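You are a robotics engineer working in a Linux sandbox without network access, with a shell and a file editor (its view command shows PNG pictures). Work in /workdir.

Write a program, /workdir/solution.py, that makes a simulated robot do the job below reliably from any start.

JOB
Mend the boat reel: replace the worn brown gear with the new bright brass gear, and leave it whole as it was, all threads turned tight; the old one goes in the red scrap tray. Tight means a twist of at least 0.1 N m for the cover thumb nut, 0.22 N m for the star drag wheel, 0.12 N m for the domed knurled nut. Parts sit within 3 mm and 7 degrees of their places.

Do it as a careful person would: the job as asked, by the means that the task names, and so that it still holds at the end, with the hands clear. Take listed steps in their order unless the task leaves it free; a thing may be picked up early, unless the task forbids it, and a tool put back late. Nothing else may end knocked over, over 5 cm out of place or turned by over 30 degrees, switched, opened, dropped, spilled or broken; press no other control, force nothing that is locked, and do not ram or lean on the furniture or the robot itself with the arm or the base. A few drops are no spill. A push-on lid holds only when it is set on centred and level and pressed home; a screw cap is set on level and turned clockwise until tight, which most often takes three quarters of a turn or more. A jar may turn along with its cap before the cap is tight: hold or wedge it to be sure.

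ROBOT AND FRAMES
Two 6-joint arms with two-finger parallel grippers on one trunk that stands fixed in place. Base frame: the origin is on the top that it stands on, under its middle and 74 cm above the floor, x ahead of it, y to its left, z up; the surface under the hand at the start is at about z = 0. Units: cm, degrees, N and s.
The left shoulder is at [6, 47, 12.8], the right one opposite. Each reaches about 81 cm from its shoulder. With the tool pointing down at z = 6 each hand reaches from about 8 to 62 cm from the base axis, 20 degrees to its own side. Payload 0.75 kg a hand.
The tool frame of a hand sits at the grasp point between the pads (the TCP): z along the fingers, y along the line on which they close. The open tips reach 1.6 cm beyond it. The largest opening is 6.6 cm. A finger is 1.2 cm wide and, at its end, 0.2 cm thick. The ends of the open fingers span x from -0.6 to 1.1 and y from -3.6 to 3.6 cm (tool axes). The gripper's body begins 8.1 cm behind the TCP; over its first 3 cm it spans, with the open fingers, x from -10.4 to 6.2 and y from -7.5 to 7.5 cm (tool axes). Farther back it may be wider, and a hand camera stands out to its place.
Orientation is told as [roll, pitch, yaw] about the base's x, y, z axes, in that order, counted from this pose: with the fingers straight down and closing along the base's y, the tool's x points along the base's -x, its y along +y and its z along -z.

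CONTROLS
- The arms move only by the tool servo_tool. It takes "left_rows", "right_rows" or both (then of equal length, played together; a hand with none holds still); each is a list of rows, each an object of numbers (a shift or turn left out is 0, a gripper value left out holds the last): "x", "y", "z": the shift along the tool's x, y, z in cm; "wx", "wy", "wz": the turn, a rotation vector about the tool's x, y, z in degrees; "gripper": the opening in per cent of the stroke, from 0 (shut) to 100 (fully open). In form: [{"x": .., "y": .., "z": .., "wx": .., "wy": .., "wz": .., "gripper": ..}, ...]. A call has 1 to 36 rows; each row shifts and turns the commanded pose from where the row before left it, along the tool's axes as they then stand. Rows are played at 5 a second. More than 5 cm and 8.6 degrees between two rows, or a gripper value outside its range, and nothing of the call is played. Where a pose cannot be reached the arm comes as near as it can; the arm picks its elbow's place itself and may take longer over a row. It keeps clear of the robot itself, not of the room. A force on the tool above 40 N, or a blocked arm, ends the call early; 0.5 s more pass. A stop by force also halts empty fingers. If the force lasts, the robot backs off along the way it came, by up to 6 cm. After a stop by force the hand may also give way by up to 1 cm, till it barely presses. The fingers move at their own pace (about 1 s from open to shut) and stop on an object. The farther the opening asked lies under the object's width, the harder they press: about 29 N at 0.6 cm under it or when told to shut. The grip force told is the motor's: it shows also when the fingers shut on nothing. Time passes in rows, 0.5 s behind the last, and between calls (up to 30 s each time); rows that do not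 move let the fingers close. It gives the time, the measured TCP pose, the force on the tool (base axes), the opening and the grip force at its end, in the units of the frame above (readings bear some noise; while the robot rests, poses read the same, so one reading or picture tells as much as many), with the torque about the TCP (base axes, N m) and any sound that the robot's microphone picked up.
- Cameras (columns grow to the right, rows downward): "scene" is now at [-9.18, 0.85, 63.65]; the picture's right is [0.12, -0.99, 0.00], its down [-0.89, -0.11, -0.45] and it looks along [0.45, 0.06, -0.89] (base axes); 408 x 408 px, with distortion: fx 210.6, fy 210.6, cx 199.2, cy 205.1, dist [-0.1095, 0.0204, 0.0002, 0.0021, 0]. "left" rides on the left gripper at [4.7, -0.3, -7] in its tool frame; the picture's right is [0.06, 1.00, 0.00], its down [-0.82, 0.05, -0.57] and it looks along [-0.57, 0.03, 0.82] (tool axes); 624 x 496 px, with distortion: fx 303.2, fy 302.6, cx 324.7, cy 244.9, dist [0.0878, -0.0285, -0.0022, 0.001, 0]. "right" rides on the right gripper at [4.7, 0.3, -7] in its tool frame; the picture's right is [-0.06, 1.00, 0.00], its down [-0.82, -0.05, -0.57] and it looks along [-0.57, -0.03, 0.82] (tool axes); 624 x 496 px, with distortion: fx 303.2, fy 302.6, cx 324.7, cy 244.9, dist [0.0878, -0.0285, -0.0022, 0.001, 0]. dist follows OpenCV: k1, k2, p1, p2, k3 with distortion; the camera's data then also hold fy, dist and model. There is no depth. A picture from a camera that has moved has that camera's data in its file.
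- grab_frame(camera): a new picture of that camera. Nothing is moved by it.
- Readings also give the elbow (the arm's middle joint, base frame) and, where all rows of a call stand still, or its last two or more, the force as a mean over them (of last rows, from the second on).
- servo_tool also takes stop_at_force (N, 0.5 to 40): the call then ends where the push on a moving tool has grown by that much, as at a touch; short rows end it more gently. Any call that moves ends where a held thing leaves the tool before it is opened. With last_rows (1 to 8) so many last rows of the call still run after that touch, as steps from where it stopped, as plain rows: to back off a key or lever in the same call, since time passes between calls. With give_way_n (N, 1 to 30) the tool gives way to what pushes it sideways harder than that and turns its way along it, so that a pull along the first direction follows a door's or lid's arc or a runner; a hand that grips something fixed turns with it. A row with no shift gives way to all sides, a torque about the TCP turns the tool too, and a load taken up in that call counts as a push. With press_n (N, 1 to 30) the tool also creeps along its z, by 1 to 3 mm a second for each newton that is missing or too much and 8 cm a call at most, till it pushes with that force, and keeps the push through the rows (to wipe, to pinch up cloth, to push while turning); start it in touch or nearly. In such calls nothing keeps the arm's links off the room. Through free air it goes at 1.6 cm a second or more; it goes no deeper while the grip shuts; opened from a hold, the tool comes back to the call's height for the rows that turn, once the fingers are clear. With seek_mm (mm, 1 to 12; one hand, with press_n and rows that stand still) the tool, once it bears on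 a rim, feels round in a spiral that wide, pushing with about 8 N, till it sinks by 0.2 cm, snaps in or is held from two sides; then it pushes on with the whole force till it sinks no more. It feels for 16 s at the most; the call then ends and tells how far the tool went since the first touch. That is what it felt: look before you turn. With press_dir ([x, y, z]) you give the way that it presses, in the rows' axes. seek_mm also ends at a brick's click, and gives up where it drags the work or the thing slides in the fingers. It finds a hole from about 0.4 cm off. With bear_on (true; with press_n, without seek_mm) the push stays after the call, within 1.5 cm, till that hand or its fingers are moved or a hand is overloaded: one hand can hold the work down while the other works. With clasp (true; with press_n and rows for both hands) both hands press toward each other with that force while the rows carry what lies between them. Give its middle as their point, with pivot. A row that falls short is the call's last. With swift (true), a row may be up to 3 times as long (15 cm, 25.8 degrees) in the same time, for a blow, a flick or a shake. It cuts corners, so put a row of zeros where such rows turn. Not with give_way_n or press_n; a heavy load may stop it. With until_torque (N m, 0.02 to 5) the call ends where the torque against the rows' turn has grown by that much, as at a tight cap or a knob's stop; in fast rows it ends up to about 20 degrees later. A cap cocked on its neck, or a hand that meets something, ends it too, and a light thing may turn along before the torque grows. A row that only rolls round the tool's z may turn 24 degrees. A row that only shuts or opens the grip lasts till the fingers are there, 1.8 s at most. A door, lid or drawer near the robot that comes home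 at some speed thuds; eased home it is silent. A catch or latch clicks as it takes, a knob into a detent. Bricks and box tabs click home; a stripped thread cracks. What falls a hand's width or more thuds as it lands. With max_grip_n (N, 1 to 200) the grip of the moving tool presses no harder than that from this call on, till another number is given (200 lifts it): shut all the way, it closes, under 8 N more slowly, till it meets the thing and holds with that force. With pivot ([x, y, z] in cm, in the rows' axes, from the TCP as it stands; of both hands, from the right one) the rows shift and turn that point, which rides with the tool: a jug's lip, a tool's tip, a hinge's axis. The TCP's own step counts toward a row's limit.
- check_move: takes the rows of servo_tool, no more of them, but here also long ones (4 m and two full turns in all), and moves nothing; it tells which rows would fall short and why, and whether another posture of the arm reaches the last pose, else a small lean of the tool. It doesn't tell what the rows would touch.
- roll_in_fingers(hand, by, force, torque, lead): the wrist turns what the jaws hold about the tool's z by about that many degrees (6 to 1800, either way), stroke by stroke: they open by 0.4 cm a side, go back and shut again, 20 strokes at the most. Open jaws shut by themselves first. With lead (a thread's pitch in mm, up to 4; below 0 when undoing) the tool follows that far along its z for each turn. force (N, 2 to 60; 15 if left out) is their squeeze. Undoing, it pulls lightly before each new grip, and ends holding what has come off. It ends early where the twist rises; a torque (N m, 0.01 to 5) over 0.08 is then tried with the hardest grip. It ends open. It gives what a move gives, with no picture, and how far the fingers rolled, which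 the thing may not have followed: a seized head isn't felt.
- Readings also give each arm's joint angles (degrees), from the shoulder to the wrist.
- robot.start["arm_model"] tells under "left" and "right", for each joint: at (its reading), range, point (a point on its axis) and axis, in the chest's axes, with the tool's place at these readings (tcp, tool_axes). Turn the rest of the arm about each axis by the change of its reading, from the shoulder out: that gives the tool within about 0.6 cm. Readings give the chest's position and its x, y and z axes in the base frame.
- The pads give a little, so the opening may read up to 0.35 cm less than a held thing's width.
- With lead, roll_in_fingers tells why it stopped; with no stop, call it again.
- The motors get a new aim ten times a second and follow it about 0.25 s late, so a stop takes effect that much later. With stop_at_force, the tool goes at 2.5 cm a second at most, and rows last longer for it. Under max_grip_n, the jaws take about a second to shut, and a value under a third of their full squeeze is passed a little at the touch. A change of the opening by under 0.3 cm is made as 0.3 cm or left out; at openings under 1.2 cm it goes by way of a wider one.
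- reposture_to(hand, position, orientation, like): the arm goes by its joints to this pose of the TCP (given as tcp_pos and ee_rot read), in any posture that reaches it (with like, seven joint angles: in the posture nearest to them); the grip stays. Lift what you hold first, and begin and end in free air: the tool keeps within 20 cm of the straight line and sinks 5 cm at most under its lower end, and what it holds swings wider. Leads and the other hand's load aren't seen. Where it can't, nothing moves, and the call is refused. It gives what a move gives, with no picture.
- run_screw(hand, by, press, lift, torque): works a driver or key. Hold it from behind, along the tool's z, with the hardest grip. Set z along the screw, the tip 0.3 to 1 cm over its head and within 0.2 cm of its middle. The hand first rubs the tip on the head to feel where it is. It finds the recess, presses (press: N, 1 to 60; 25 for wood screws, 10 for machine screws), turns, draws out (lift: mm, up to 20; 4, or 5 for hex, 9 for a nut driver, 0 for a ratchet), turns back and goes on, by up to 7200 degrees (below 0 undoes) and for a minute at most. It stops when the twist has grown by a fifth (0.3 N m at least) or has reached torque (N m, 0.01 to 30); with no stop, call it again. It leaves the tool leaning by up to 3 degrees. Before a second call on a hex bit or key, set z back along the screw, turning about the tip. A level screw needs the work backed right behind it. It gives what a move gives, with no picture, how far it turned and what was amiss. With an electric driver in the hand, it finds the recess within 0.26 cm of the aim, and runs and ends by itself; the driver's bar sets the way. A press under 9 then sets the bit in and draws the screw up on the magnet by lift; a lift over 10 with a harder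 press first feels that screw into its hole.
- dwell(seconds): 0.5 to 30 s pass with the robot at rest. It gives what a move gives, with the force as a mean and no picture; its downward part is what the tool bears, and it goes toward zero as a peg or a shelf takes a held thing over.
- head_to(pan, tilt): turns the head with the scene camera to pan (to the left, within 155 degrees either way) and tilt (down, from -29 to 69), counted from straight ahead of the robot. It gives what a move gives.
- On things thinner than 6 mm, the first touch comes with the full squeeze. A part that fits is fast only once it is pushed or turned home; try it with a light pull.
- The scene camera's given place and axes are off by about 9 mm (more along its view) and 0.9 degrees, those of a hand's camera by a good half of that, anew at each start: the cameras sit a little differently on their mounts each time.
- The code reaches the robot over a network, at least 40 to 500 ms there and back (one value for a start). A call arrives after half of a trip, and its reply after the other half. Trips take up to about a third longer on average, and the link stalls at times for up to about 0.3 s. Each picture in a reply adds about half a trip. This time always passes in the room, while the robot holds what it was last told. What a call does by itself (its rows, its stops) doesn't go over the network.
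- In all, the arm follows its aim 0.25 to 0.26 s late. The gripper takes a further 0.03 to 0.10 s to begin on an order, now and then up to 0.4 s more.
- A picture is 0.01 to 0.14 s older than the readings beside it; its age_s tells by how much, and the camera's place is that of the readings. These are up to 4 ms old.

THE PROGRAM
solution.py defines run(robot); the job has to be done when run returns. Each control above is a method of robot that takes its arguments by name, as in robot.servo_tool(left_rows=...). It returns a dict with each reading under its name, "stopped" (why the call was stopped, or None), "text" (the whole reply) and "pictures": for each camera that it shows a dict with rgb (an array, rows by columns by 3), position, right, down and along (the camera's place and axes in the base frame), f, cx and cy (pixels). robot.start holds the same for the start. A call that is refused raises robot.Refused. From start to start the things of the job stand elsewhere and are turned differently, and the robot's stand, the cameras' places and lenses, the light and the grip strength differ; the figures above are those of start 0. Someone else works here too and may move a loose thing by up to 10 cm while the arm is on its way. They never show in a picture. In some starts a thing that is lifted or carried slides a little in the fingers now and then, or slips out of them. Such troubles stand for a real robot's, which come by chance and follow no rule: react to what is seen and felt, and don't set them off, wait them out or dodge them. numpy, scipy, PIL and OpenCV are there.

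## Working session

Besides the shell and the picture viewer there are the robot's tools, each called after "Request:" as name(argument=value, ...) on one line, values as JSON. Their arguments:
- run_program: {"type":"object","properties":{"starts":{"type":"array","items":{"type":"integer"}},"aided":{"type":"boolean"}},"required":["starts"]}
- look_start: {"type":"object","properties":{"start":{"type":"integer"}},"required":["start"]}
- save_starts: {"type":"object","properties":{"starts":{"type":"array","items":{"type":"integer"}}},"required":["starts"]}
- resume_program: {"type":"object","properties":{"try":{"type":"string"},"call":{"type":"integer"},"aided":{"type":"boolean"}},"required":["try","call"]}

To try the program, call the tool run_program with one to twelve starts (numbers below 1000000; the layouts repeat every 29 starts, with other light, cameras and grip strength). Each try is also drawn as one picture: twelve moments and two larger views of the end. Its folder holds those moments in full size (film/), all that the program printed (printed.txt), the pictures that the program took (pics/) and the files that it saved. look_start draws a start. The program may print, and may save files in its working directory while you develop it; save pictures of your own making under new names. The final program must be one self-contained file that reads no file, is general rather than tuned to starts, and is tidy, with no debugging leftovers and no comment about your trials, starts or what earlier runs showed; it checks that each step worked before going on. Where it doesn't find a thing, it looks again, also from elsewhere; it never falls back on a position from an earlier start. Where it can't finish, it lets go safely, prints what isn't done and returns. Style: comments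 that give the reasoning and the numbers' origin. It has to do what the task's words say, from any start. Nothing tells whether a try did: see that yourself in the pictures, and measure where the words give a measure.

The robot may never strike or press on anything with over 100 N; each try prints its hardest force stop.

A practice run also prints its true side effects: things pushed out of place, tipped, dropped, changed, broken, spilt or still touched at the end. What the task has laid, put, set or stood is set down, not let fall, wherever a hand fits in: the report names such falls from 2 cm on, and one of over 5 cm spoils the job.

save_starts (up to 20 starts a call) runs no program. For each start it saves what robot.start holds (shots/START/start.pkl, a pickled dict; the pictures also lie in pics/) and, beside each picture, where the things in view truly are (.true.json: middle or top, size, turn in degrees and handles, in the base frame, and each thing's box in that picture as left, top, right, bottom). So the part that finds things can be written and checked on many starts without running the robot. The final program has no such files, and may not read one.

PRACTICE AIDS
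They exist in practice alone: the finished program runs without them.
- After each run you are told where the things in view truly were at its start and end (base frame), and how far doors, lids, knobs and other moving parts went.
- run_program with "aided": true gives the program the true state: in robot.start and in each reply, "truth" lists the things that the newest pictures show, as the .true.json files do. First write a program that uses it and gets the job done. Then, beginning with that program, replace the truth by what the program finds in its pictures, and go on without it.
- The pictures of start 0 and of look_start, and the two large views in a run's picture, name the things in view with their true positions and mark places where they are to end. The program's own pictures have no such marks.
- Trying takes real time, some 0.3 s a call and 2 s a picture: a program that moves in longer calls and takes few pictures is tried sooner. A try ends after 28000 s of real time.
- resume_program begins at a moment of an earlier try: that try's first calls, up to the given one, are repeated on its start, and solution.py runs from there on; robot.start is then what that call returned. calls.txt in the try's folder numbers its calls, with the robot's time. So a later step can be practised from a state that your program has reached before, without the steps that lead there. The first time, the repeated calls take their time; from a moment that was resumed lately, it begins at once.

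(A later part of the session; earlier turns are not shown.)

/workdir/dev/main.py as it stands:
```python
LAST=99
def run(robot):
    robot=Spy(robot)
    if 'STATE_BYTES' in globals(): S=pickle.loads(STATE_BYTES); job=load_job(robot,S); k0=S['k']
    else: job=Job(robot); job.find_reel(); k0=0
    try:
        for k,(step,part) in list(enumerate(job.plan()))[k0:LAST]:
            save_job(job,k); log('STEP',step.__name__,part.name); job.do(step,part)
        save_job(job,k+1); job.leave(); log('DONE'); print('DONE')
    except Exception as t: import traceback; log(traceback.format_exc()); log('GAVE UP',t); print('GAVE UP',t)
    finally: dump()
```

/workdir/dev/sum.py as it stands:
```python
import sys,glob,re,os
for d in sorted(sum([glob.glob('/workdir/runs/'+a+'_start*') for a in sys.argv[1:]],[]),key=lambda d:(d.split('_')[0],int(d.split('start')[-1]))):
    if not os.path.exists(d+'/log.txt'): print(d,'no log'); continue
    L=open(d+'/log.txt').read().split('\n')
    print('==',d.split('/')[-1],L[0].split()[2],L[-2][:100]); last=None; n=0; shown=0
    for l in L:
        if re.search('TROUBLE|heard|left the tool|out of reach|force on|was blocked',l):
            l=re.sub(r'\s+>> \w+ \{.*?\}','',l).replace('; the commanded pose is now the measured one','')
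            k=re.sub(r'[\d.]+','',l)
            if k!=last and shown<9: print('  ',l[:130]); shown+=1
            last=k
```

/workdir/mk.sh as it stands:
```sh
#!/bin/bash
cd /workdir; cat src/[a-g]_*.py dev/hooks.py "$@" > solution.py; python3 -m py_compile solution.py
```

```bash
cd /workdir && ls runs/080_start3004/pics | grep png | tr '\n' ' '; ls runs/080_start3004/film; ./mk.sh dev/main.py
```

```text
000_left.png 000_right.png 000_scene.png 005_scene.png 009_left.png 011_left.png 013_left.png 015_left.png 018_left.png 020_left.png 022_left.png 025_left.png 027_left.png 030_left.png 1005_left.png 103_left.png 1072_left.png 1132_left.png 1142_left.png 116_left.png 120_left.png 1217_left.png 1289_left.png 135_left.png 1363_left.png 1431_left.png 1445_left.png 1464_left.png 1481_left.png 1501_left.png 1583_left.png 1591_left.png 159_left.png 1625_left.png 163_left.png 1647_left.png 1669_left.png 1688_left.png 1708_left.png 1718_left.png 177_left.png 1812_left.png 1829_left.png 188_left.png 1915_left.png 1930_left.png 2012_left.png 2027_left.png 205_left.png 2114_left.png 2123_left.png 216_left.png 2218_left.png 2226_left.png 227_left.png 2320_left.png 2323_scene.png 2326_left.png 2329_scene.png 2332_left.png 2335_scene.png 239_left.png 258_left.png 271_left.png 274_left.png 305_left.png 316_left.png 320_left.png 385_left.png 398_left.png 401_left.png 464_left.png 477_left.png 480_left.png 515_left.png 527_left.png 530_scene.png 533_left.png 564_left.png 578_left.png 581_scene.png 584_right.png 586_right.png 588_right.png 590_right.png 592_right.png 594_right.png 596_right.png 598_right.png 600_right.png 604_right.png 607_right.png 621_right.png 625_right.png 672_right.png 677_left.png 680_left.png 696_left.png 704_left.png 786_left.png 850_left.png 929_left.png 00_0s.png
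01_67s.png
02_123s.png
03_245s.png
04_402s.png
05_669s.png
06_799s.png
07_1089s.png
08_1339s.png
09_1826s.png
10_2081s.png
11_2099s.png
```

Request:
run_program(starts=[3004], aided=true)

```text
start 3004: the program ran to its end; ended at 1696 s after 1314 calls; force stops 0; side effects: none; picture: runs/081_start3004/film.png
truly, at the start (base frame, cm): bright brass gear middle [34.7, -9.1, 1.2], turned 20.0 degrees; gear case cover middle [27.0, 1.0, 9.9], turned -90.0 degrees; white spacer sleeve middle [27.0, -0.3, 11.5], turned -90.0 degrees; twin knob handle middle [27.0, -0.3, 15.6], turned -90.0 degrees; cover thumb nut middle [29.1, 3.8, 11.3], turned -90.0 degrees; cover thumb nut middle [24.9, 3.8, 11.3], turned -90.0 degrees; star drag wheel middle [27.0, -0.5, 13.2], turned -90.0 degrees; domed knurled nut middle [27.0, -0.3, 15.3], turned -90.0 degrees; red scrap tray top [26.3, 18.0, 0.4], turned -90.0 degrees; red scrap tray middle [26.3, 18.0, 1.1], turned -90.0 degrees; yellow parts board middle [31.9, -23.8, 0.9], turned -83.0 degrees; leaflet middle [58.2, -4.2, 13.3], turned -81.0 degrees; clutch hood middle [25.3, 38.5, 1.7], turned -90.0 degrees; surf reel spool middle [35.8, 38.8, 3.0], turned -90.0 degrees
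truly, at the end (base frame, cm): gear case cover middle [27.0, 1.0, 9.9], turned -90.0 degrees; twin knob handle middle [27.0, -0.3, 15.6], turned -91.0 degrees; cover thumb nut middle [29.1, 3.8, 11.3], turned 98.0 degrees; cover thumb nut middle [24.9, 3.8, 11.3], turned 79.0 degrees; star drag wheel middle [26.8, -0.4, 13.2], turned -154.0 degrees; domed knurled nut middle [27.0, -0.3, 15.3], turned 149.0 degrees; worn brown gear middle [25.2, 17.3, 1.2], turned -112.0 degrees; red scrap tray top [25.8, 18.0, 0.4], turned -90.0 degrees; surf reel spool middle [35.8, 38.8, 3.0], turned -90.0 degrees; clutch hood middle [25.3, 38.5, 1.7], turned -90.0 degrees; roller clutch middle [24.8, 46.2, 1.6], turned -90.0 degrees; surf reel rotor middle [35.6, 50.5, 3.7], turned -90.0 degrees; white parts board middle [32.2, 45.0, 0.8], turned -90.0 degrees; pinion bearing middle [24.8, 52.8, 1.6], turned -90.0 degrees; yellow parts board middle [31.9, -23.8, 0.9], turned -83.0 degrees; red scrap tray middle [25.8, 18.0, 1.1], turned -90.0 degrees
DONE
```

```bash
cd /workdir && cp backup/final_080.py solution.py; python3 dev/sum.py 081; grep -n "STEP" runs/081_start3004/log.txt
```

```text
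== 081_start3004 left [1314] DONE
   [710] TROUBLE the near thumb nut is not where it was
8:[23] STEP remove domed nut
28:[98] STEP remove handle
38:[137] STEP remove star drag wheel
65:[242] STEP remove spacer sleeve
76:[285] STEP remove far thumb nut
95:[371] STEP remove near thumb nut
114:[454] STEP remove cover
125:[504] STEP scrap worn gear
136:[558] STEP mount new gear
160:[646] STEP mount cover
177:[703] STEP mount near thumb nut
215:[819] STEP mount far thumb nut
247:[937] STEP mount spacer sleeve
263:[989] STEP mount star drag wheel
295:[1104] STEP mount handle
314:[1188] STEP fasten domed nut
352:[1309] STEP inspect worn gear
```

```bash
cd /workdir && python3 - <<'PY'
import cv2,numpy as np
d='runs/080_start3004/pics/'
n=['672_right','677_left','680_left','696_left','704_left','786_left']
ims=[cv2.imread(d+x+'.png') for x in n]
for im,x in zip(ims,n): cv2.putText(im,x,(5,20),0,0.7,(0,255,255),2)
cv2.imwrite('m.png',np.vstack([np.hstack(ims[:3]),np.hstack(ims[3:])]))
n=['850_left','1142_left','1669_left','2226_left','2320_left','2326_left']
ims=[cv2.imread(d+x+'.png') for x in n]
for im,x in zip(ims,n): cv2.putText(im,x,(5,20),0,0.7,(0,255,255),2)
cv2.imwrite('m2.png',np.vstack([np.hstack(ims[:3]),np.hstack(ims[3:])]))
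PY
grep -n grab runs/080_start3004/calls.txt | sed -n 55,75p
```

```text
575:575 767.3 s grab_frame
621:621 803.7 s grab_frame
626:626 814.2 s grab_frame
629:629 815.8 s grab_frame
645:645 832.7 s grab_frame
653:653 838.3 s grab_frame
733:733 898.9 s grab_frame
796:796 947.2 s grab_frame
874:874 1006.6 s grab_frame
949:949 1064.2 s grab_frame
1015:1015 1114.0 s grab_frame
1074:1074 1160.8 s grab_frame
1084:1084 1168.0 s grab_frame
1158:1158 1224.1 s grab_frame
1229:1229 1278.2 s grab_frame
1303:1303 1334.1 s grab_frame
1370:1370 1385.7 s grab_frame
1384:1384 1396.5 s grab_frame
1402:1402 1412.2 s grab_frame
1419:1419 1424.7 s grab_frame
1439:1439 1439.4 s grab_frame
```

View /workdir/m.png

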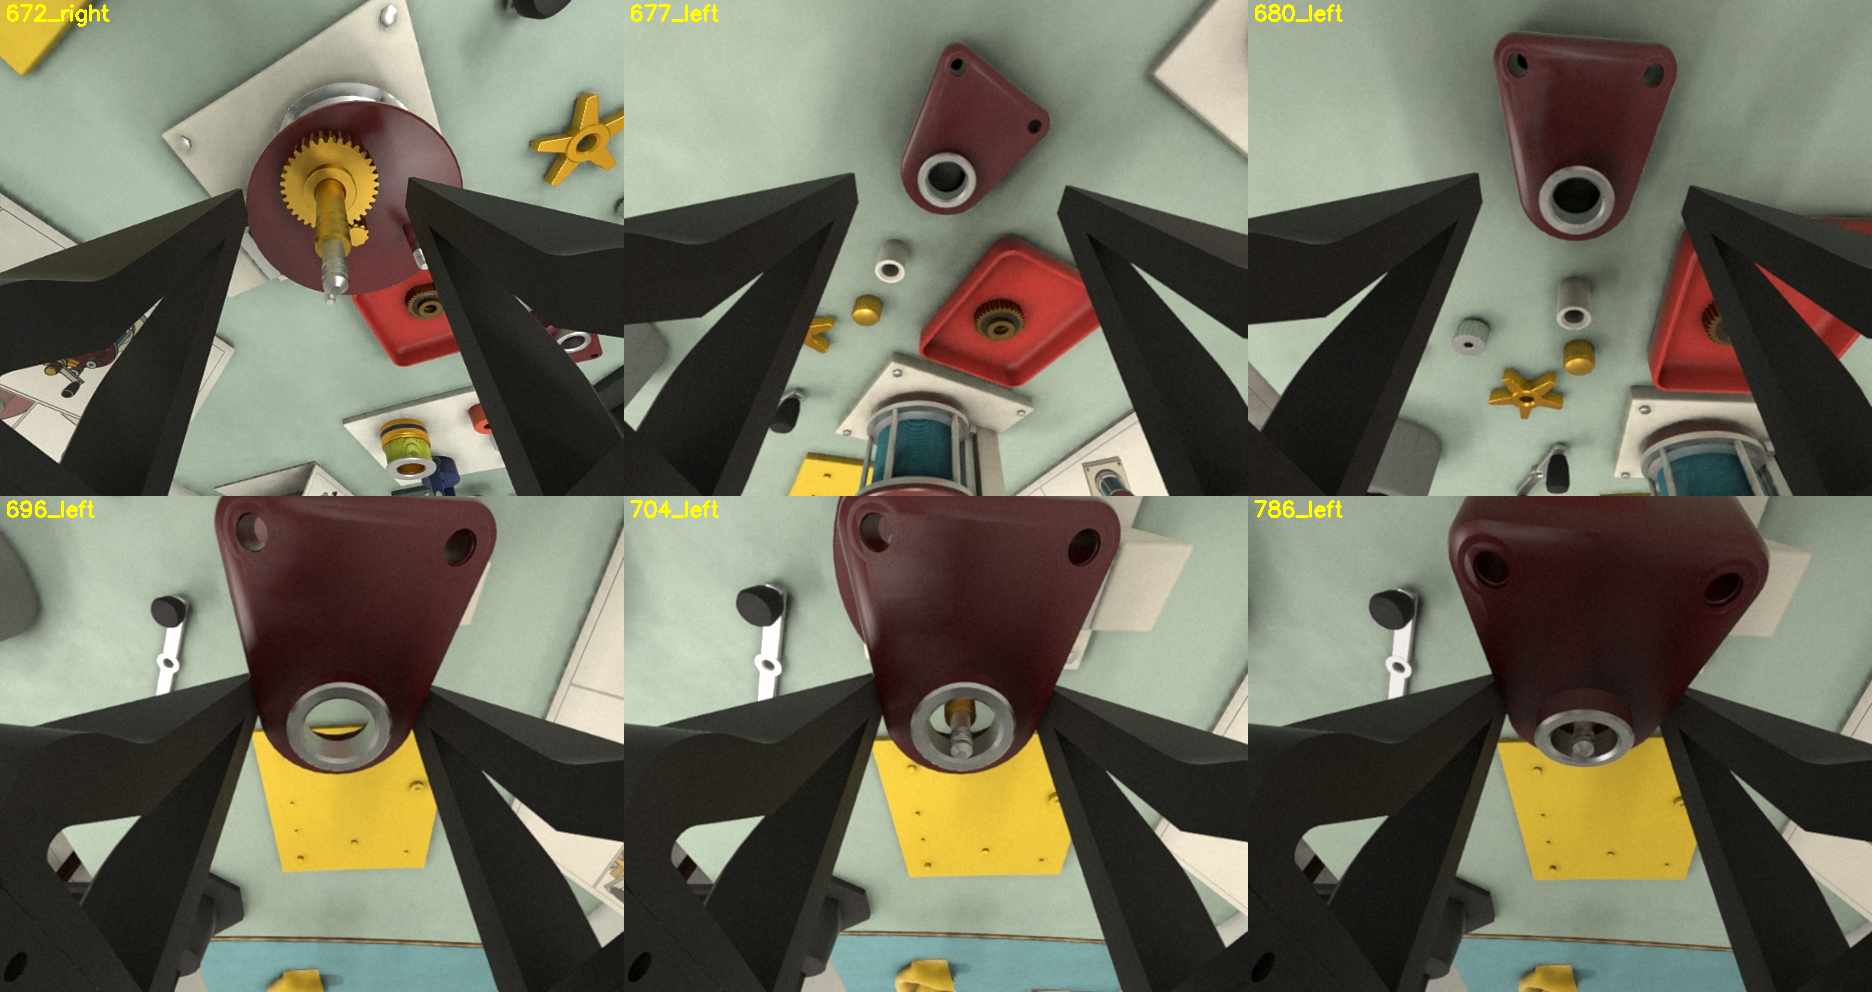

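View /workdir/m2.png

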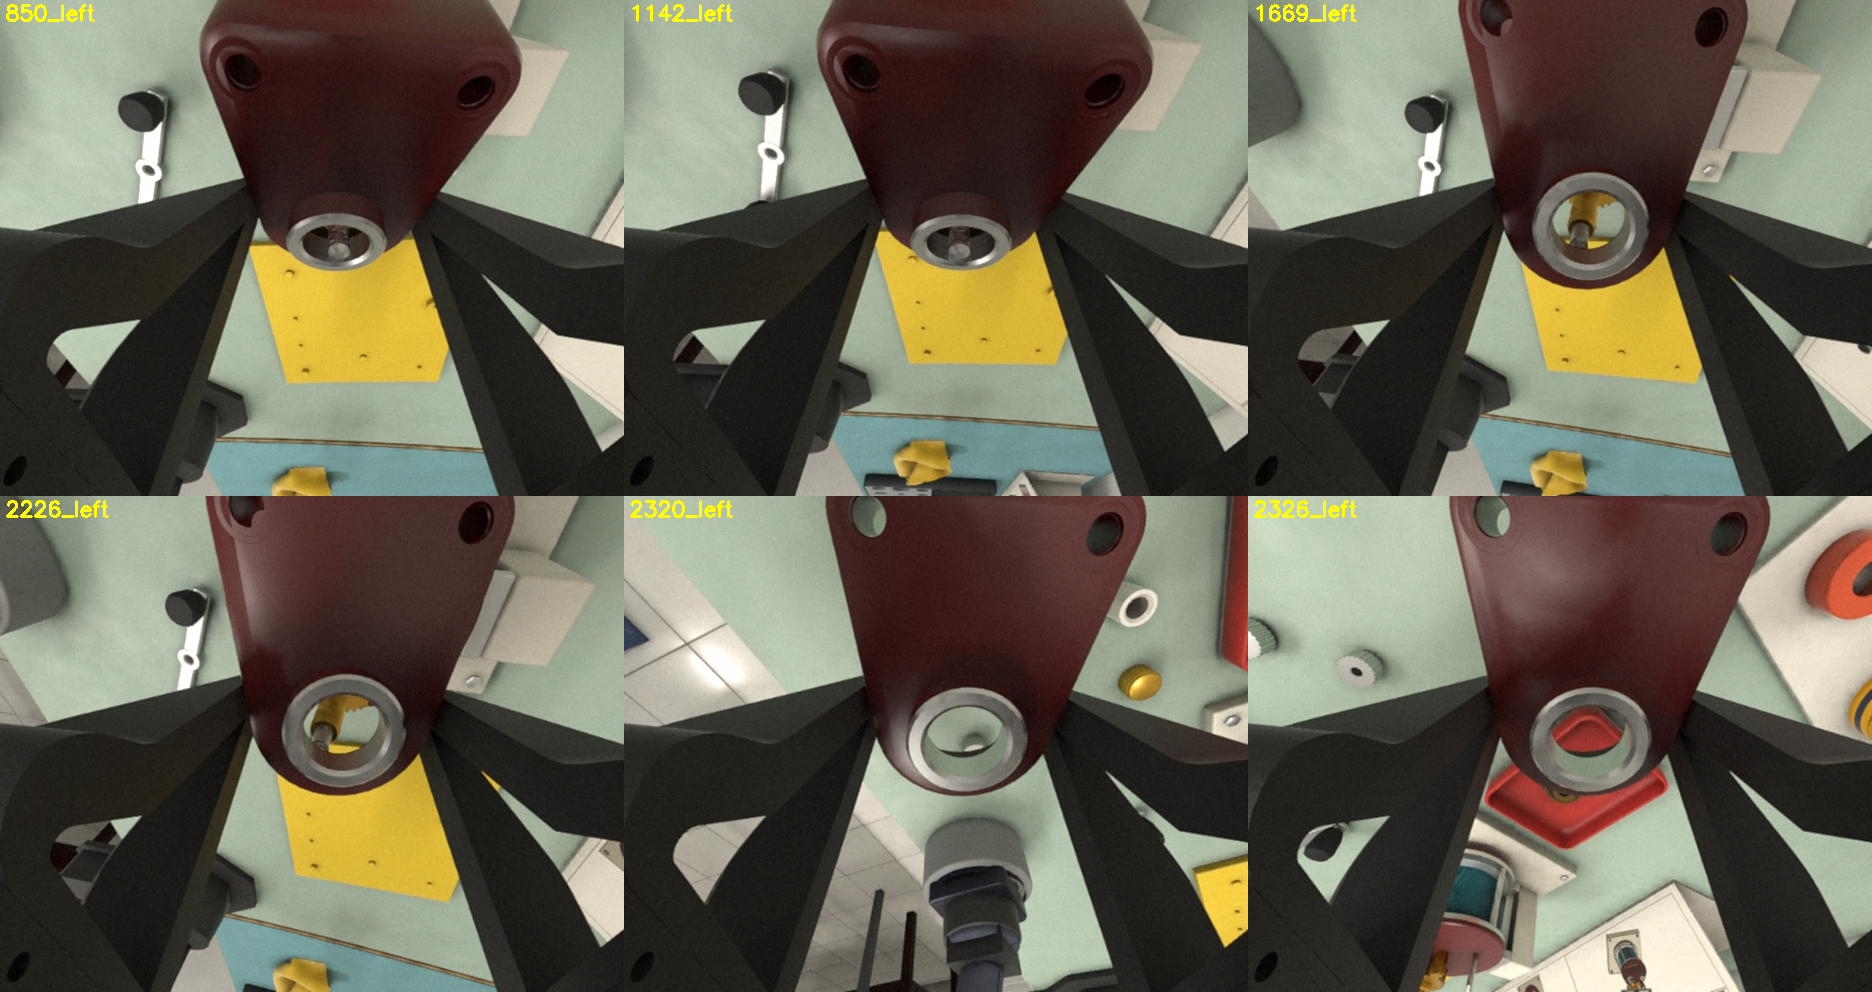

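```bash
cd /workdir && cat dev/hooks.py; ls dev; sed -n 160,177p runs/081_start3004/log.txt | cut -c1-250
```

```text
import pickle, time
np.set_printoptions(precision=2,suppress=True,linewidth=200)
LOG=None; NPIC=[0]; NCALL=[0]
def log(*a):
    global LOG
    if LOG is None: LOG=open('log.txt','w')
    print(f'[{NCALL[0]}]',*a,file=LOG); LOG.flush()
def d6(M): return np.r_[M[:3,3],np.degrees(rotvec(M))]
def err6(a,G): return np.r_[a.pose[:3,3]-G[:3,3],np.degrees(rotvec(a.pose@inv(G)))]
def extra(r): return ' | '.join(l for l in r['text'].split('\n') if not l.startswith(('left_','right_','time','chest','head','left joints','right joints','taken','stops so far')))
class Spy:
    def __init__(s,r): s.r=r; s.start=r.start; s.Refused=r.Refused; s.truth=r.start.get('truth'); s.pic=None
    def __getattr__(s,n):
        def f(**k):
            r=getattr(s.r,n)(**k); NCALL[0]+=1
            if n=='grab_frame': s.truth=r.get('truth'); s.pic=r['pictures'][k['camera']]
            e=extra(r)[:90] if n=='check_move' and 'short' in r['text'] else '' if n=='check_move' else extra(r)
            if e: log('   >>',n,{a:b for a,b in k.items() if 'rows' not in a},e)
            return r
        return f
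_look=Hand.look
def look(s):
    v=_look(s); p=s.robot.pic; v.name=f'p{NCALL[0]:04d}'; v.raw=p['rgb']
    d={k:x for k,x in p.items() if k!='rgb'}; d.update(truth=s.robot.truth,side=s.side,joints=s.joints,offsets=s.offsets,mount=s.mount,place=v.place,width=s.width,tool=s.pose,reel=getattr(s,'reel',None))
    pickle.dump(d,open(v.name+'.pkl','wb')); cv2.imwrite(v.name+'.png',p['rgb'][:,:,::-1])
    return v
Hand.look=look
def tr(a,*names): return [(t['name'][:9],t['centre'],t['yaw'],t['tilt']) for t in a.robot.truth or [] if 'centre' in t and any(n in t['name'] for n in names)]
def sh(a,tag):
    m=inv(a.reel)@a.pose if getattr(a,'reel',None) is not None else a.pose
    log(tag,'t',a.reply['time'],m[:3,3],'tilt',np.degrees(m[:2,2]),'yaw %.1f'%yaw_of(m),'F',a.read('wrist_force'),'Tz',a.read('wrist_torque')[2],'w',a.width,a.read('gripper_force'))
REC=[]
_play=Arm.play
def play(s,path,opening=None,**k):
    q0=s.joints.copy(); a0=s.aim.copy(); r=_play(s,path,opening,**k)
    m,J=s.forward(s.joints,True); J=J.copy(); J[:3]/=100
    w=np.r_[s.read('wrist_force'),s.read('wrist_torque')]
    REC.append(dict(n=NCALL[0],side=s.side,t=s.reply['time'],q0=q0,a0=a0,path=np.array(path),q=s.joints.copy(),w=w,tau=J.T@w,J=J,m=m,stopped=r,k=k,opening=opening,width=s.width,tag=TAG[0]))
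    return r
TAG=['']
Arm.play=play
def dump(): pickle.dump(REC,open('rec.pkl','wb'))
import base64,zlib
def save_state(name,**objs):
    keep={}
    for k,o in objs.items(): keep[k]={a:b for a,b in o.__dict__.items() if a not in('robot','reply')} if hasattr(o,'__dict__') else o
    keep['n']=NCALL[0]; pickle.dump(keep,open(f'state_{name}.pkl','wb')); log('CHECKPOINT',name); dump()
def load_hand(robot,d):
    h=object.__new__(Hand); h.__dict__.update(d); h.robot=robot; h.reply=robot.start
    h.limits=Hand(robot.first,h.side).limits if 0 else np.radians(np.array([[-175,175],[-104,70],[2,178],[-175,175],[9,126],[-175,175]])+[6,-6])
    if 'senses' not in d:
        h.frame=pose(); h.senses=k=np.array([1,1,1,1,1,h.sign]); h.axes=h.axes*k[:,None]
        for n in('zero','joints','aim','pushed','offsets'): setattr(h,n,getattr(h,n)*k)
    return h
KEYS={'domed nut':'domed','handle':'twin','star drag wheel':'star','spacer sleeve':'sleeve','far thumb nut':'thumb','near thumb nut':'thumb','cover':'case','worn gear':'worn','new gear':'bright'}
def truth(job,part): return 'TRUE '+' '.join(f"{t['centre']} y{t['yaw']:.0f} t{t['tilt']}" for t in job.robot.truth or [] if 'centre' in t and KEYS[part.name] in t['name'])
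PEEK=[False]
def peek(job,part):
    if not PEEK[0]: return ''
    return job.hand.look().name+' '+truth(job,part)
def TWISTS(part): return [1.5*part.tight]*2
def save_job(job,k):
    H=[{a:b for a,b in h.__dict__.items() if a not in('robot','reply')} for h in job.hands]
    o=job.overview
    pickle.dump(dict(H=H,hand=job.hands.index(job.hand),parts=[(p.where,p.pose) for p in job.parts],undone=[p.undone for p in job.parts],reel=job.reel,tray=job.tray,err=job.scene_error,bare=o.bare,foreign=o.foreign,k=k,n=NCALL[0]),open(f'state_{k}.pkl','wb')); log('CHECKPOINT',k,'t',job.hand.reply['time']); dump()
def load_job(robot,S):
    job=Job(robot); job.hands=[load_hand(robot,h) for h in S['H']]; job.hand=job.hands[S['hand']]; NCALL[0]=S['n']
    for p,x,u in zip(job.parts,S['parts'],S.get('undone',[0]*9)): p.is_at(*x); p.undone=u
    job.reel,job.tray,job.scene_error=S['reel'],S['tray'],S['err']; job.overview=object.__new__(Overview); job.overview.bare,job.overview.foreign=S['bare'],S['foreign']; return job
ba.py
ba0.py
base0.py
base1.py
crop.py
curves.py
depth.py
e1.py
e2.py
e3.py
e4.py
e5.py
e6.py
ed.py
edge0.py
embed.py
fing.py
g1.py
g2.py
g3.py
hooks.py
inhand.py
kin0.py
lg.py
lib.py
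m1.py
m2.py
main.py
main_short.py
mont.py
plot.py
poses.pkl
r1.py
r2.py
r3.py
reel0.py
s1.py
s2.py
s3.py
s4.py
sum.py
t_check.py
t_drop.py
t_foreign.py
t_handle.py
t_lean.py
t_locate.py
t_pad.py
t_right.py
t_search.py
t_shape.py
t_shots.py
t_tight.py
tr.py
vis0.py
x0.py
x1.py
x2.py
x3.py
x4.py
x5.py
x6.py
x7.py
x8.py
x9.py
[646] STEP mount cover
[649] easiest 4.1 0 0
[651] onbench p0651 cover 0.82 [16.95 27.43  1.3 ] lean 0 TRUE [16.3, 26.8, 1.5] y-92 t0
[652] easiest 0.5 0 -29
[654] onbench p0654 cover 0.77 [16.96 27.51  1.43] lean 0 TRUE [16.3, 26.8, 1.5] y-92 t0
[655] easiest 0.2 0 -29
[664] picked cover 4.95 [-0.07 -0.03 -0.02 -0.83 -1.76 -0.11] skew -2
[667] inhand p0667 cover 0.74 [ 0.01  0.07  0.11  0.25  0.29 -0.25]
[667] reel p0667 1.0 [ 0.03 -0.05 -0.03  0.01  0.05 -0.08]
[674] inhand p0674 cover 0.81 [-0.01  0.    0.02 -0.03  0.05  0.03]
[674] reel p0674 0.96 [-0.01  0.06 -0.01 -0.04  0.03 -0.1 ]
[676] over cover [0.04 0.04 3.19]
[698] blocked 14 1.82 -0.17
[699] lowered cover [-0.04  0.06  0.4  -0.61 -0.09  0.02] [-3.7  8.1 -6. ] 
[703] reel p0703 0.9 [ 0.01  0.03 -0.01 -0.12 -0.14 -0.02]
[703] onpin p0703 cover 0.84 [ 0.    0.   -0.01  0.03 -0.16  0.2 ] TRUE [27.0, 1.0, 9.9] y-90 t0
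[703] CHECKPOINT 10 t 880.2
[703] STEP mount near thumb nut
```

```bash
cd /workdir && cat src/c_vision.py
```

```text
# ----------------------------------------------------------------------------
# Seeing: outlines of simple solids are fitted to the edges in a picture
# ----------------------------------------------------------------------------

# Limits of redness and yellowness (see View), wide enough for the cameras' colour casts.
NEUTRAL = (-0.08, 0.08, -0.1, 0.15)
TINTS = {"brass": (-0.02, 0.24, 0.18, 1), "brown": (0.02, 0.24, 0.08, 0.34), "maroon": (0.08, 1, -0.2, 0.15),
         "red": (0.2, 1, -0.2, 0.16), "steel": NEUTRAL, "white": NEUTRAL, "black": NEUTRAL,
         "bench": (-0.2, 0.05, -0.1, 0.17)}
TINTS["teeth"] = TINTS["brass"]
GREYS = ("steel", "white")
TOOTH = 0.314   # from one tooth of the new gear to the next (module 1)
BORDER = 70     # pixels; the farthest that an outline is slid


def circle(radius, middle=(0, 0), corners=32):
    angles = np.arange(corners) * 2 * np.pi / corners
    return np.c_[np.cos(angles), np.sin(angles)] * radius / np.cos(np.pi / corners) ** 0.5 + middle


def box(x0, x1, y0, y1):
    return np.array([[x0, y0], [x1, y0], [x1, y1], [x0, y1]], float)


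class Solid:
    """A convex body between two level outlines, with sample points along its edges.

    `edges` names those worth looking for: b(ottom), t(op), s(ides). Small letters count
    where the edge is part of the silhouette, capitals also where it is a crease."""

    def __init__(self, stuff, z0, z1, low, high=None, edges="bts", per_side=1, per_upright=3):
        count = len(low)
        a = np.c_[low, np.full(count, z0)]
        b = np.c_[low if high is None else high, np.full(count, z1)]
        next_a, next_b = np.roll(a, -1, 0), np.roll(b, -1, 0)
        sides, up = unit(np.cross(next_a - a + next_b - b, b - a)), np.tile([0, 0, 1.0], (count, 1))
        self.stuff, self.corners = stuff, np.vstack([a, b])
        self.normals = np.vstack([sides, [0, 0, 1], [0, 0, -1]])
        self.reach = np.r_[(sides * a).sum(1), z1, -z0]
        rows = [np.zeros((0, 13))]     # point, direction, the two faces' normals, crease flag
        for key, p, q, one, other, n in (("b", a, next_a, sides, -up, per_side),
                                         ("t", b, next_b, sides, up, per_side),
                                         ("s", a, b, sides, np.roll(sides, 1, 0), per_upright)):
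            if key in edges.lower():
                rows += [np.c_[p + t * (q - p), unit(q - p), one, other, np.full(count, key.upper() in edges)]
                         for t in (np.arange(n) + 0.5) / n]
        self.samples = np.vstack(rows)

    def moved(self, m):
        new = object.__new__(Solid)
        new.stuff, new.corners, new.normals = self.stuff, apply(m, self.corners), self.normals @ m[:3, :3].T
        new.reach = self.reach + new.normals @ m[:3, 3]
        turned = (self.samples[:, :12].reshape(-1, 3) @ m[:3, :3].T).reshape(-1, 12)
        new.samples = np.c_[turned[:, :3] + m[:3, 3], turned[:, 3:], self.samples[:, 12]]
        return new

    def gaps(self, points):
        """About how far the points lie outside the body."""
        return (points @ self.normals.T - self.reach).max(1)

    def entry(self, eye, rays, shrink=0.0):
        """How far along each ray the body begins (infinite for a miss)."""
        slope = rays @ self.normals.T
        at = (self.reach - shrink - self.normals @ eye) / np.where(np.abs(slope) < 1e-9, 1e-9, slope)
        enter, leave = np.where(slope < 0, at, -1e9).max(1), np.where(slope >= 0, at, 1e9).min(1)
        return np.where((enter < leave) & (leave > 0), enter, np.inf)


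def placed(solids, m):
    return [solid.moved(m) for solid in solids]


class View:
    """One picture, with its lens and the channels in which edges are sought."""

    def __init__(self, picture):
        self.focal = np.array([picture["f"], picture.get("fy", picture["f"])])
        self.centre = np.array([picture["cx"], picture["cy"]])
        self.bend = np.array(picture.get("dist", np.zeros(5)), float)
        self.place = pose(picture["position"], nearest_rotation(
            np.c_[picture["right"], picture["down"], picture["along"]]))
        self.screens = []
        self.rgb = cv2.GaussianBlur(np.asarray(picture["rgb"], np.float32), (0, 0), 0.7)
        self.size = np.array(self.rgb.shape[1::-1])
        r, g, b = self.rgb.transpose(2, 0, 1)
        # These two ratios ignore shadows; only the green bench has a negative redness.
        self.redness, self.yellowness = (r - g) / (r + g + 20), (g - b) / (g + b + 20)
        # Scaled so that a slope of 1 a pixel stands clear of the grain in every channel.
        self.channels = np.dstack([2.5 * np.sqrt(g + 10), 0.6 * (r - g), 0.25 * (g - b), 200 * self.redness])
        self.maps, self.colours = None, {}
        # Grey things are 0.04 redder than the bench, unless glare has whitened it.
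        self.light = g / np.percentile(g[::4, ::4], 75)
        bright = self.light > 0.7
        bench = np.percentile(cv2.blur(self.redness, (5, 5))[bright][::9], 20)
        self.washed_out = np.median(g[bright][::9]) > 235
        self.least_grey = -1 if self.washed_out else min(bench + 0.02, 0.005)

    def pixel(self, points):
        depth = np.maximum(points[..., 2], 0.3)
        x, y = np.clip(points[..., 0] / depth, -1.5, 1.5), np.clip(points[..., 1] / depth, -1.3, 1.3)
        (k1, k2, p1, p2, _), r2 = self.bend, x * x + y * y
        gain = 1 + r2 * (k1 + k2 * r2)
        return self.centre + self.focal * np.stack([x * gain + 2 * p1 * x * y + p2 * (r2 + 2 * x * x),
                                                    y * gain + p1 * (r2 + 2 * y * y) + 2 * p2 * x * y], -1)

    def ray(self, pixels):
        pixels = np.array(pixels, float)
        rays = np.concatenate([(pixels - self.centre) / self.focal, np.ones_like(pixels[..., :1])], -1)
        for _ in range(12):
            rays[..., :2] += (pixels - self.pixel(rays)) / self.focal
        return rays

    def shows(self, pixels, margin=4):
        return ((pixels > margin) & (pixels < self.size - 1 - margin)).all(-1)

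    def where(self, points):
        """The pixels of points in the base frame."""
        return self.pixel(apply(inv(self.place), points))

    def sees(self, points, margin=4):
        points = apply(inv(self.place), points)
        hidden = [screen.entry(np.zeros(3), points, -0.1) < 1 for screen in self.screens]
        return self.shows(self.pixel(points), margin) & (points[:, 2] > 1) & ~np.any(hidden, 0)

    def colour_map(self, stuff):
        if stuff not in self.colours:
            (r0, r1, y0, y1), red, yellow = TINTS[stuff], self.redness, self.yellowness
            right = (r0 < red) & (red < r1) & (y0 < yellow) & (yellow < y1)
            if stuff in GREYS:
                right &= cv2.blur(red, (3, 3)) > self.least_grey
            if stuff == "black":
                right &= self.light < 0.5
            self.colours[stuff] = np.pad(right.astype(np.float32), BORDER, "edge")
        return self.colours[stuff]

    def tinted(self, stuff, pixels):
        return lookup(self.colour_map(stuff), pixels.reshape(-1, 1, 2) + BORDER).reshape(pixels.shape[:-1]) > 0.5

    def glares(self, pixels):
        return lookup(self.rgb, pixels[None])[0].min(1) > 245

    def share(self, stuff, points):
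        """Which share of these points, as far as they are seen, has that colour."""
        points = points[self.sees(points)]
        return float(self.tinted(stuff, self.where(points)).mean()) if len(points) else np.nan

    def slopes(self, pixels, normals, radius):
        """The channels' slopes across each edge point, at every half pixel within the radius."""
        steps = np.arange(-radius - 1.5, radius + 1.51, 0.5)
        across = pixels[:, None] + steps[:, None] * normals[:, None]
        along = (normals[:, ::-1] * [1, -1])[:, None]
        values = sum(lookup(self.channels, across + k * along) for k in (-1, 0, 1)) / 3
        return steps[2:-2], (values[:, 4:] - values[:, :-4]) / 2

    def ripple(self, pixels, normals, steps, teeth):
        """At the same steps: how strongly the picture swings along the edge, once a tooth."""
        across = pixels[:, None] + steps[:, None] * normals[:, None]
        wave = sum(np.exp(2j * np.pi * t) * np.cos(np.pi * t / 2) ** 2
                   * lookup(self.channels, across + t * teeth[:, None]) for t in np.arange(-5, 6) / 6)
        return np.linalg.norm(wave[..., :3], axis=2) / 2

    def edge_maps(self):
        """For eight directions, and then for any: is there such an edge within two pixels?"""
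        if self.maps is None:
            dy, dx = np.gradient(cv2.GaussianBlur(self.channels, (0, 0), 1.0), axis=(0, 1))
            weight = np.float32([1, 1, 1, 0.3])
            xx, xy, yy = (dx * dx) @ weight, (dx * dy) @ weight, (dy * dy) @ weight
            edges = []
            for angle in np.arange(8) * np.pi / 8:
                c, s = float(np.cos(angle)), float(np.sin(angle))
                along = np.abs(c * c * xx + 2 * c * s * xy + s * s * yy)
                edges.append(np.sqrt(np.abs(xx + yy - along)) - 2 * np.sqrt(along))
            edges.append(np.sqrt(xx + yy) - 0.5)
            widened = [cv2.dilate(np.clip(edge / 1.5, 0, 1), np.ones((3, 3))) for edge in edges]
            self.maps = [np.pad(cv2.GaussianBlur(edge, (0, 0), 1.5), BORDER) for edge in widened]
        return self.maps


def lookup(image, pixels):
    pixels = pixels.astype(np.float32)
    return cv2.remap(image, pixels[..., 0], pixels[..., 1], cv2.INTER_LINEAR, borderMode=cv2.BORDER_REPLICATE)


def best_peak(steps, strength, merit):
    """Place (to a fraction of a pixel) and height of each row's best local maximum."""
    peaks = np.zeros_like(strength)
    peaks[:, 1:-1] = (strength[:, 1:-1] >= strength[:, :-2]) & (strength[:, 1:-1] > strength[:, 2:])
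    best, rows = np.clip((peaks * merit).argmax(1), 1, len(steps) - 2), np.arange(len(strength))
    a, b, c = (strength[rows, best + k] for k in (-1, 0, 1))
    return steps[best] + 0.25 * np.clip((a - c) / (a - 2 * b + c - 1e-6), -1, 1), b * peaks[rows, best]


class Outline:
    """The edge points of some solids that a camera can see; m takes them to its frame.

    `screens` are other solids, in the camera's frame, that may hide them."""

    def __init__(self, view, m, solids, screens):
        self.view = view
        table = np.vstack([solid.samples for solid in solids])
        stuff = np.concatenate([np.full(len(solid.samples), solid.stuff) for solid in solids])
        eye, seen = inv(m)[:3, 3], apply(m, table[:, :3])
        rays = table[:, :3] - eye
        one, other = (table[:, 6:9] * rays).sum(1) < 0, (table[:, 9:12] * rays).sum(1) < 0
        rim = one != other
        use = np.flatnonzero((rim | one & (table[:, 12] > 0)) & view.shows(view.pixel(seen)) & (seen[:, 2] > 1))
        rays = rays[use]
        out = unit(np.cross(rays, table[use, 3:6]))
        out *= np.sign((out * (table[use, 6:9] + table[use, 9:12])).sum(1))[:, None]
        bodies = list(solids) + placed(screens, inv(m))
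        # An edge with the same stuff just beyond it (2.5 pixels out) does not show.
        beside = rays + out * np.linalg.norm(rays, axis=1)[:, None] * 2.5 / view.focal[0]
        hits = np.array([body.entry(eye, beside) for body in bodies])
        backdrop = np.where(np.isfinite(hits.min(0)), np.array([b.stuff for b in bodies])[hits.argmin(0)], "")
        keep = np.min([body.entry(eye, rays, 0.02) for body in bodies], 0) > 1
        keep &= ~rim[use] | (backdrop != stuff[use])
        self.index = use[keep]
        self.points, self.stuff, self.rim = table[self.index, :3], stuff[self.index], rim[self.index]
        self.along = unit(np.cross(rays[keep], out[keep]))
        # Steel mirrors the bench, so its colour is checked only where there is little else to go by.
        tinted = np.isin(self.stuff, list(TINTS))
        telling = tinted & ~np.isin(self.stuff, GREYS)
        self.probes = np.flatnonzero(telling if telling.sum() > 20 else tinted)

    def drawn(self, m):
        """Pixels and outward normals."""
        pixels = self.view.pixel(apply(m, self.points))
        along = unit(self.view.pixel(apply(m, self.points + 0.01 * self.along)) - pixels)
        return pixels, along[:, ::-1] * [1, -1]

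    def teeth(self, m):
        """Which points lie on teeth big enough to show, and a tooth's step in the picture."""
        step = self.view.pixel(apply(m, self.points + TOOTH * self.along)) - self.view.pixel(apply(m, self.points))
        shown = (self.stuff == "teeth") & (np.linalg.norm(step, axis=1) > 4.5)
        return shown, step[shown]

    def tint(self, m):
        """The share of the outline that has the right colour just inside it. Much in the room is
        grey, so a grey rim counts only where it stands out against something else."""
        view, (pixels, normals) = self.view, self.drawn(m)
        inside, outside = pixels - 2.5 * normals, pixels + 3.5 * normals
        greener = np.subtract(*lookup(view.redness, np.array([inside, outside]))) > 0.02
        dull = np.isin(self.stuff, GREYS) & self.rim & view.tinted("steel", outside) & ~view.glares(outside) & ~greener
        right = [(view.tinted(stuff, inside) & ~dull)[self.stuff == stuff] for stuff in set(self.stuff[self.probes])]
        return float(np.concatenate(right).mean()) if right else 0.0

    def matches(self, m, radius):
        """The nearest clear edge to each point, its normal and a weight."""
        pixels, normals = self.drawn(m)
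        steps, slopes = self.view.slopes(pixels, normals, radius)
        # The cream stand differs from the bench by hue alone, and a shadow runs beside it.
        strength = np.where((self.stuff == "cream")[:, None], np.maximum(-slopes[..., 3], 0),
                            np.linalg.norm(slopes[..., :3], axis=2))
        shown, teeth = self.teeth(m)
        if shown.any():
            strength[shown] = self.view.ripple(pixels[shown], normals[shown], steps, teeth)
        merit = np.minimum(strength, 6) * np.exp(-(steps / radius) ** 2)
        shift, height = best_peak(steps, strength, merit)
        return pixels + shift[:, None] * normals, normals, np.clip(height - 0.6, 0, 1)


def slide(view, m, solids, screens, radius):
    """Slide the outline over the picture; gives the pose that fits best and its score."""
    outline = Outline(view, m, solids, screens)
    pixels, normals = outline.drawn(m)
    if len(pixels) < 12:
        return m, 0.0
    radius = min(int(radius), BORDER)
    span = 2 * radius + 1

    def total(images, points):
        corners = np.round(points).astype(int) + BORDER - radius
        return sum(image[y:y + span, x:x + span] for image, (x, y) in zip(images, corners))

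    kinds = np.round(np.arctan2(normals[:, 0], -normals[:, 1]) * 8 / np.pi).astype(int) % 8
    kinds[outline.teeth(m)[0]] = 8
    score = total([view.edge_maps()[kind] for kind in kinds], pixels)
    probes = outline.probes[::3]
    tinted = total(map(view.colour_map, outline.stuff[probes]), (pixels - 2.5 * normals)[probes])
    score *= np.minimum(1, 0.3 + tinted / max(len(probes), 1))
    y, x = np.unravel_index(score.argmax(), score.shape)
    before, after = unit(view.ray(pixels.mean(0) + np.array([[0, 0], [x - radius, y - radius]])))
    return pose(axes=rot(np.cross(before, after))) @ m, score.max() / (len(pixels) + 10)


class Fit:
    """Refines the pose m of some solids in the camera's frame, by robust least squares.

    `expected` is the pose known beforehand, `doubt` its spread along and about the solids'
    own axes (cm, degrees). `quality` is the share of the outline that lies on an edge; where
    glare has whitened the picture, a missing edge counts less. `evidence` adds the colour and the
    outline's length, and counts holes and hubs threefold: they tell which way up a part lies."""

    def __init__(self, view, m, solids, screens, expected, doubt, radii=(7, 5, 3, 2, 2)):
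        prior = np.diag(np.r_[doubt[:3], np.radians(doubt[3:])] ** -2.0)
        self.m, self.quality, self.tint, self.evidence, self.firmness = m, 0.0, 0.0, 0.0, prior
        for radius in radii:
            outline = Outline(view, m, solids, screens)
            if len(outline.points) < 12:
                return
            targets, normals, weight = outline.matches(m, radius)
            for _ in range(4):
                pixels = view.pixel(apply(m, outline.points))
                miss = ((pixels - targets) * normals).sum(1)
                jac = 1e4 * np.stack([((view.pixel(apply(m @ from_six(1e-4 * axis), outline.points)) - pixels)
                                       * normals).sum(1) for axis in np.eye(6)], 1)
                # Neighbouring points share their errors, so each counts a quarter.
                trust = 0.25 * weight / (1 + (miss / (0.35 * radius)) ** 2) ** 2
                self.firmness = jac.T @ (trust[:, None] * jac) + prior
                pull = jac.T @ (trust * miss) + prior @ to_six(inv(expected) @ m)
                m = m @ from_six(-np.linalg.solve(self.firmness, pull))
        good = (weight > 0.3) & (np.abs(miss) < 1.2)
        self.good, self.outline = good, outline  #D
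        counted, marks = 1 - 0.65 * (~good & view.glares(pixels)), 1 + 2 * np.isin(outline.stuff, ("ring", "hub"))
        self.m, self.quality, self.tint = m, good.sum() / counted.sum(), outline.tint(m)
        self.evidence = marks @ good / (marks @ counted + 30) * min(1, self.tint + 0.3)


# The straight edges of a finger's silhouette, in the tool's frame with y counted from the
# jaw (triangulated from pictures at several openings): ends, and the stretch that is used.
FINGER_EDGES = [((1.94, 2.159, -3.25), (1.0, 0.126, 1.35), np.linspace(0.2, 0.94, 16)),
                ((0.945, -0.053, 1.35), (0.045, -0.053, 1.35), np.linspace(0.2, 0.8, 5)),
                ((0.045, -0.055, 1.35), (-1.98, 0.516, -4.25), np.linspace(0.05, 0.85, 20))]


@lru_cache
def finger_solids(opening):
    """The fingers and their carriers, a little oversize, for what they hide."""
    solids = []
    for side in (1, -1):
        def cut(x0, x1, y0, y1):
            return box(x0, x1, *sorted([side * (opening / 2 + y0), side * (opening / 2 + y1)]))
        solids += [Solid("black", -4.25, 1.45, cut(-2.2, 2.2, 0.42, 2.7), cut(-0.05, 1.1, -0.12, 0.25), ""),
                   Solid("black", -6.3, -4.15, cut(-2.6, 3.1, 0.45, 4), cut(-2.2, 2.8, 0.45, 4), "")]
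    return solids


def finger_outline(view, mount, opening):
    """Points of both fingers' edges in the camera's frame, and their outward normals."""
    points = np.vstack([np.add(a, t[:, None] * np.subtract(b, a)) for a, b, t in FINGER_EDGES])
    along = np.vstack([np.tile(unit(np.subtract(b, a)), (len(t), 1)) for a, b, t in FINGER_EDGES])
    points, mirror = points + [0, opening / 2, 0], np.array([1, -1, 1])
    points, along = np.vstack([points * mirror, points]), np.vstack([along * mirror, -along])
    seen = apply(inv(mount), points)
    along = unit(view.pixel(apply(inv(mount), points + 0.01 * along)) - view.pixel(seen))
    return seen, along[:, ::-1] * [1, -1]


def find_mount(views, openings, mount):
    """The camera's true pose on the hand, from the black fingers at several openings."""
    ticks = np.arange(-1.8, 1.81, 0.2)     # over three times the stated error of the mount
    grid = np.stack(np.meshgrid(ticks, ticks, ticks), -1).reshape(-1, 3)
    for shifts, gap in ((grid, 9), (grid / 5, 3)):
        score = 0
        for view, opening in zip(views, openings):
            points, normals = finger_outline(view, mount, opening)
            pixels = view.pixel(points - (shifts @ mount[:3, :3])[:, None])
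            light = np.log(cv2.GaussianBlur(view.rgb.max(2), (0, 0), gap / 2.5) + 20)
            score += (lookup(light, pixels + gap * normals) - lookup(light, pixels - gap * normals)).sum(1)
        mount = pose(shifts[score.argmax()]) @ mount
    for radius in (8, 4, 3):
        found = []
        for view, opening in zip(views, openings):
            points, normals = finger_outline(view, mount, opening)
            pixels = view.pixel(points)
            steps, slopes = view.slopes(pixels, normals, radius)
            rise = slopes[..., 0] * lookup(view.channels[..., 0], pixels[:, None] + steps[:, None] * normals[:, None])
            shift, height = best_peak(steps, rise, rise)
            found.append((pixels + shift[:, None] * normals, normals, (height > 15) & view.shows(pixels, 6)))

        def misses(x):     # the camera's pose, then the error of each opening (0.5 mm or so)
            parts = [((view.pixel(finger_outline(view, mount @ from_six(x[:6]), opening + slack)[0]) - targets)
                      * normals).sum(1)[usable]
                     for view, opening, slack, (targets, normals, usable) in zip(views, openings, x[6:], found)]
            return np.concatenate(parts + [np.repeat(x[6:], 40) * 4])

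        best = least_squares(misses, np.zeros(6 + len(views)), loss="cauchy", f_scale=radius / 5)
        mount = mount @ from_six(best.x[:6])
    return mount, float(np.mean(np.abs(best.fun) < 1))
```

```bash
cd /workdir && cat dev/lib.py; cat runs/080_start3004/pics/696_left.json; echo; cat dev/inhand.py | head -30
```

```text
import glob,pickle,os,sys
for f in sorted(glob.glob('/workdir/src/[a-g]_*.py')): exec(compile(open(f).read(),f,'exec'))
np.set_printoptions(precision=2,suppress=True,linewidth=200)
def load(stem):
    stem=stem[:-4] if stem[-4:] in('.png','.pkl') else stem
    d=pickle.load(open(stem+'.pkl','rb')); d['rgb']=cv2.imread(stem+'.png')[:,:,::-1]
    v=View(d); v.d=d; v.raw=d['rgb']; v.name=stem; v.place=d['place']
    v.screens=v.fingers=placed(finger_solids(d['width']),inv(d['mount'])) if d.get('mount') is not None else []
    return v
def d6(M): return np.r_[M[:3,3],np.degrees(rotvec(M))]
def draw(v,f,box=160,sc=2,label=''):
    im=cv2.resize(v.raw[...,::-1],None,fx=sc,fy=sc,interpolation=cv2.INTER_CUBIC)
    uv=v.pixel(apply(f.m,f.outline.points)); good=f.good if len(getattr(f,'good',[]))==len(uv) else np.zeros(len(uv))
    for p,g in zip(uv,good): cv2.circle(im,tuple(np.round((p+.5)*sc-.5).astype(int).tolist()),1,(0,255,0) if g else (255,0,255),-1)
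    c=np.round(((uv.min(0)+uv.max(0))/2 if len(uv) else v.centre)*sc).astype(int); b=box; im=np.pad(im,((b,b),(b,b),(0,0)))[c[1]:c[1]+2*b,c[0]:c[0]+2*b].copy()
    cv2.putText(im,f"{v.name[-4:]} {f.quality:.2f} {label}",(4,2*b-6),0,.45,(0,255,255),1); return im
def grid(ims,cols):
    ims=ims+[ims[0]*0]*(-len(ims)%cols); return np.vstack([np.hstack(ims[i:i+cols]) for i in range(0,len(ims),cols)])
def bundle(obs,model,p,sig={},radii=(6,4,3,2,2,2),minq=.3):
    "obs: dicts v,m,exp,doubt,screens"
    p=dict(p); p0=dict(p); K=[k for k in p if sig.get(k,.2)>0]
    for r in radii:
        H=np.diag([1/sig.get(k,.2)**2 for k in K]); g=H@np.array([p[k]-p0[k] for k in K])
        S=model(p); dE=[np.vstack([s.samples for s in model({**p,k:p[k]+1e-3})])[:,:3] for k in K]
        for o in obs:
            v=o['v']; f=o['f']=Fit(v,o['m'],S,o['screens'],o['exp'],o['doubt'],radii=(r,r)); M=o['m']=f.m
            if f.quality<minq*(r<4) or len(f.outline.points)<12: continue
            X=f.outline.points; tg,n,w=f.outline.matches(M,r); uv=v.pixel(apply(M,X)); e=((uv-tg)*n).sum(1); W=.25*w/(1+(e/(.4*r))**2)**2
            Jp=np.stack([((v.pixel(apply(M@from_six(d*1e-4),X))-uv)*n).sum(1)*1e4 for d in np.eye(6)],1)
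            Jm=np.stack([((v.pixel(apply(M,d[f.outline.index]))-uv)*n).sum(1)*1e3 for d in dE],1)
            P=np.diag(np.r_[o['doubt'][:3],np.radians(o['doubt'][3:])]**-2.)
            rhs=Jp.T@(W[:,None]*np.c_[Jm,e]); rhs[:,-1]+=P@to_six(inv(o['exp'])@M)
            A=np.linalg.solve(Jp.T@(W[:,None]*Jp)+P,rhs); B=Jm.T@(W[:,None]*(np.c_[Jm,e]-Jp@A))
            H+=B[:,:-1]; g+=B[:,-1]
        for k,d in zip(K,np.linalg.solve(H,g)): p[k]-=d
    print(len(obs),'q',np.mean([o['f'].quality for o in obs]).round(2),'dict('+','.join(f'{k}={v:.2f}' for k,v in p.items())+')')
    return p
{"position": [27.36, 5.72, 26.38], "right": [0.9975, 0.037, -0.0596], "down": [0.0648, -0.81, 0.5828], "along": [-0.0268, -0.5853, -0.8104], "f": 303.2, "cx": 324.7, "cy": 244.9, "fy": 302.6, "dist": [0.0878, -0.0285, -0.0022, 0.001, 0], "model": "radial", "age_s": 0.047}
import re,glob,sys,numpy as np
n=0
for d in sorted(sum([glob.glob('/workdir/runs/'+a+'_start*') for a in sys.argv[1:]],[])):
    for l in open(d+'/log.txt'):
        m=re.match(r'\[(\d+)\] inhand (\S+) (.*) ([\d.]+) \[(.*)\]',l)
        if m:
            v=np.array(m[5].split(),float); n+=1
            if np.abs(v[:3]).max()>0.3 or np.abs(v[3:]).max()>5 or float(m[4])<0.5: print(d[-11:],m[1],m[3],m[4],v)
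print(n)
```

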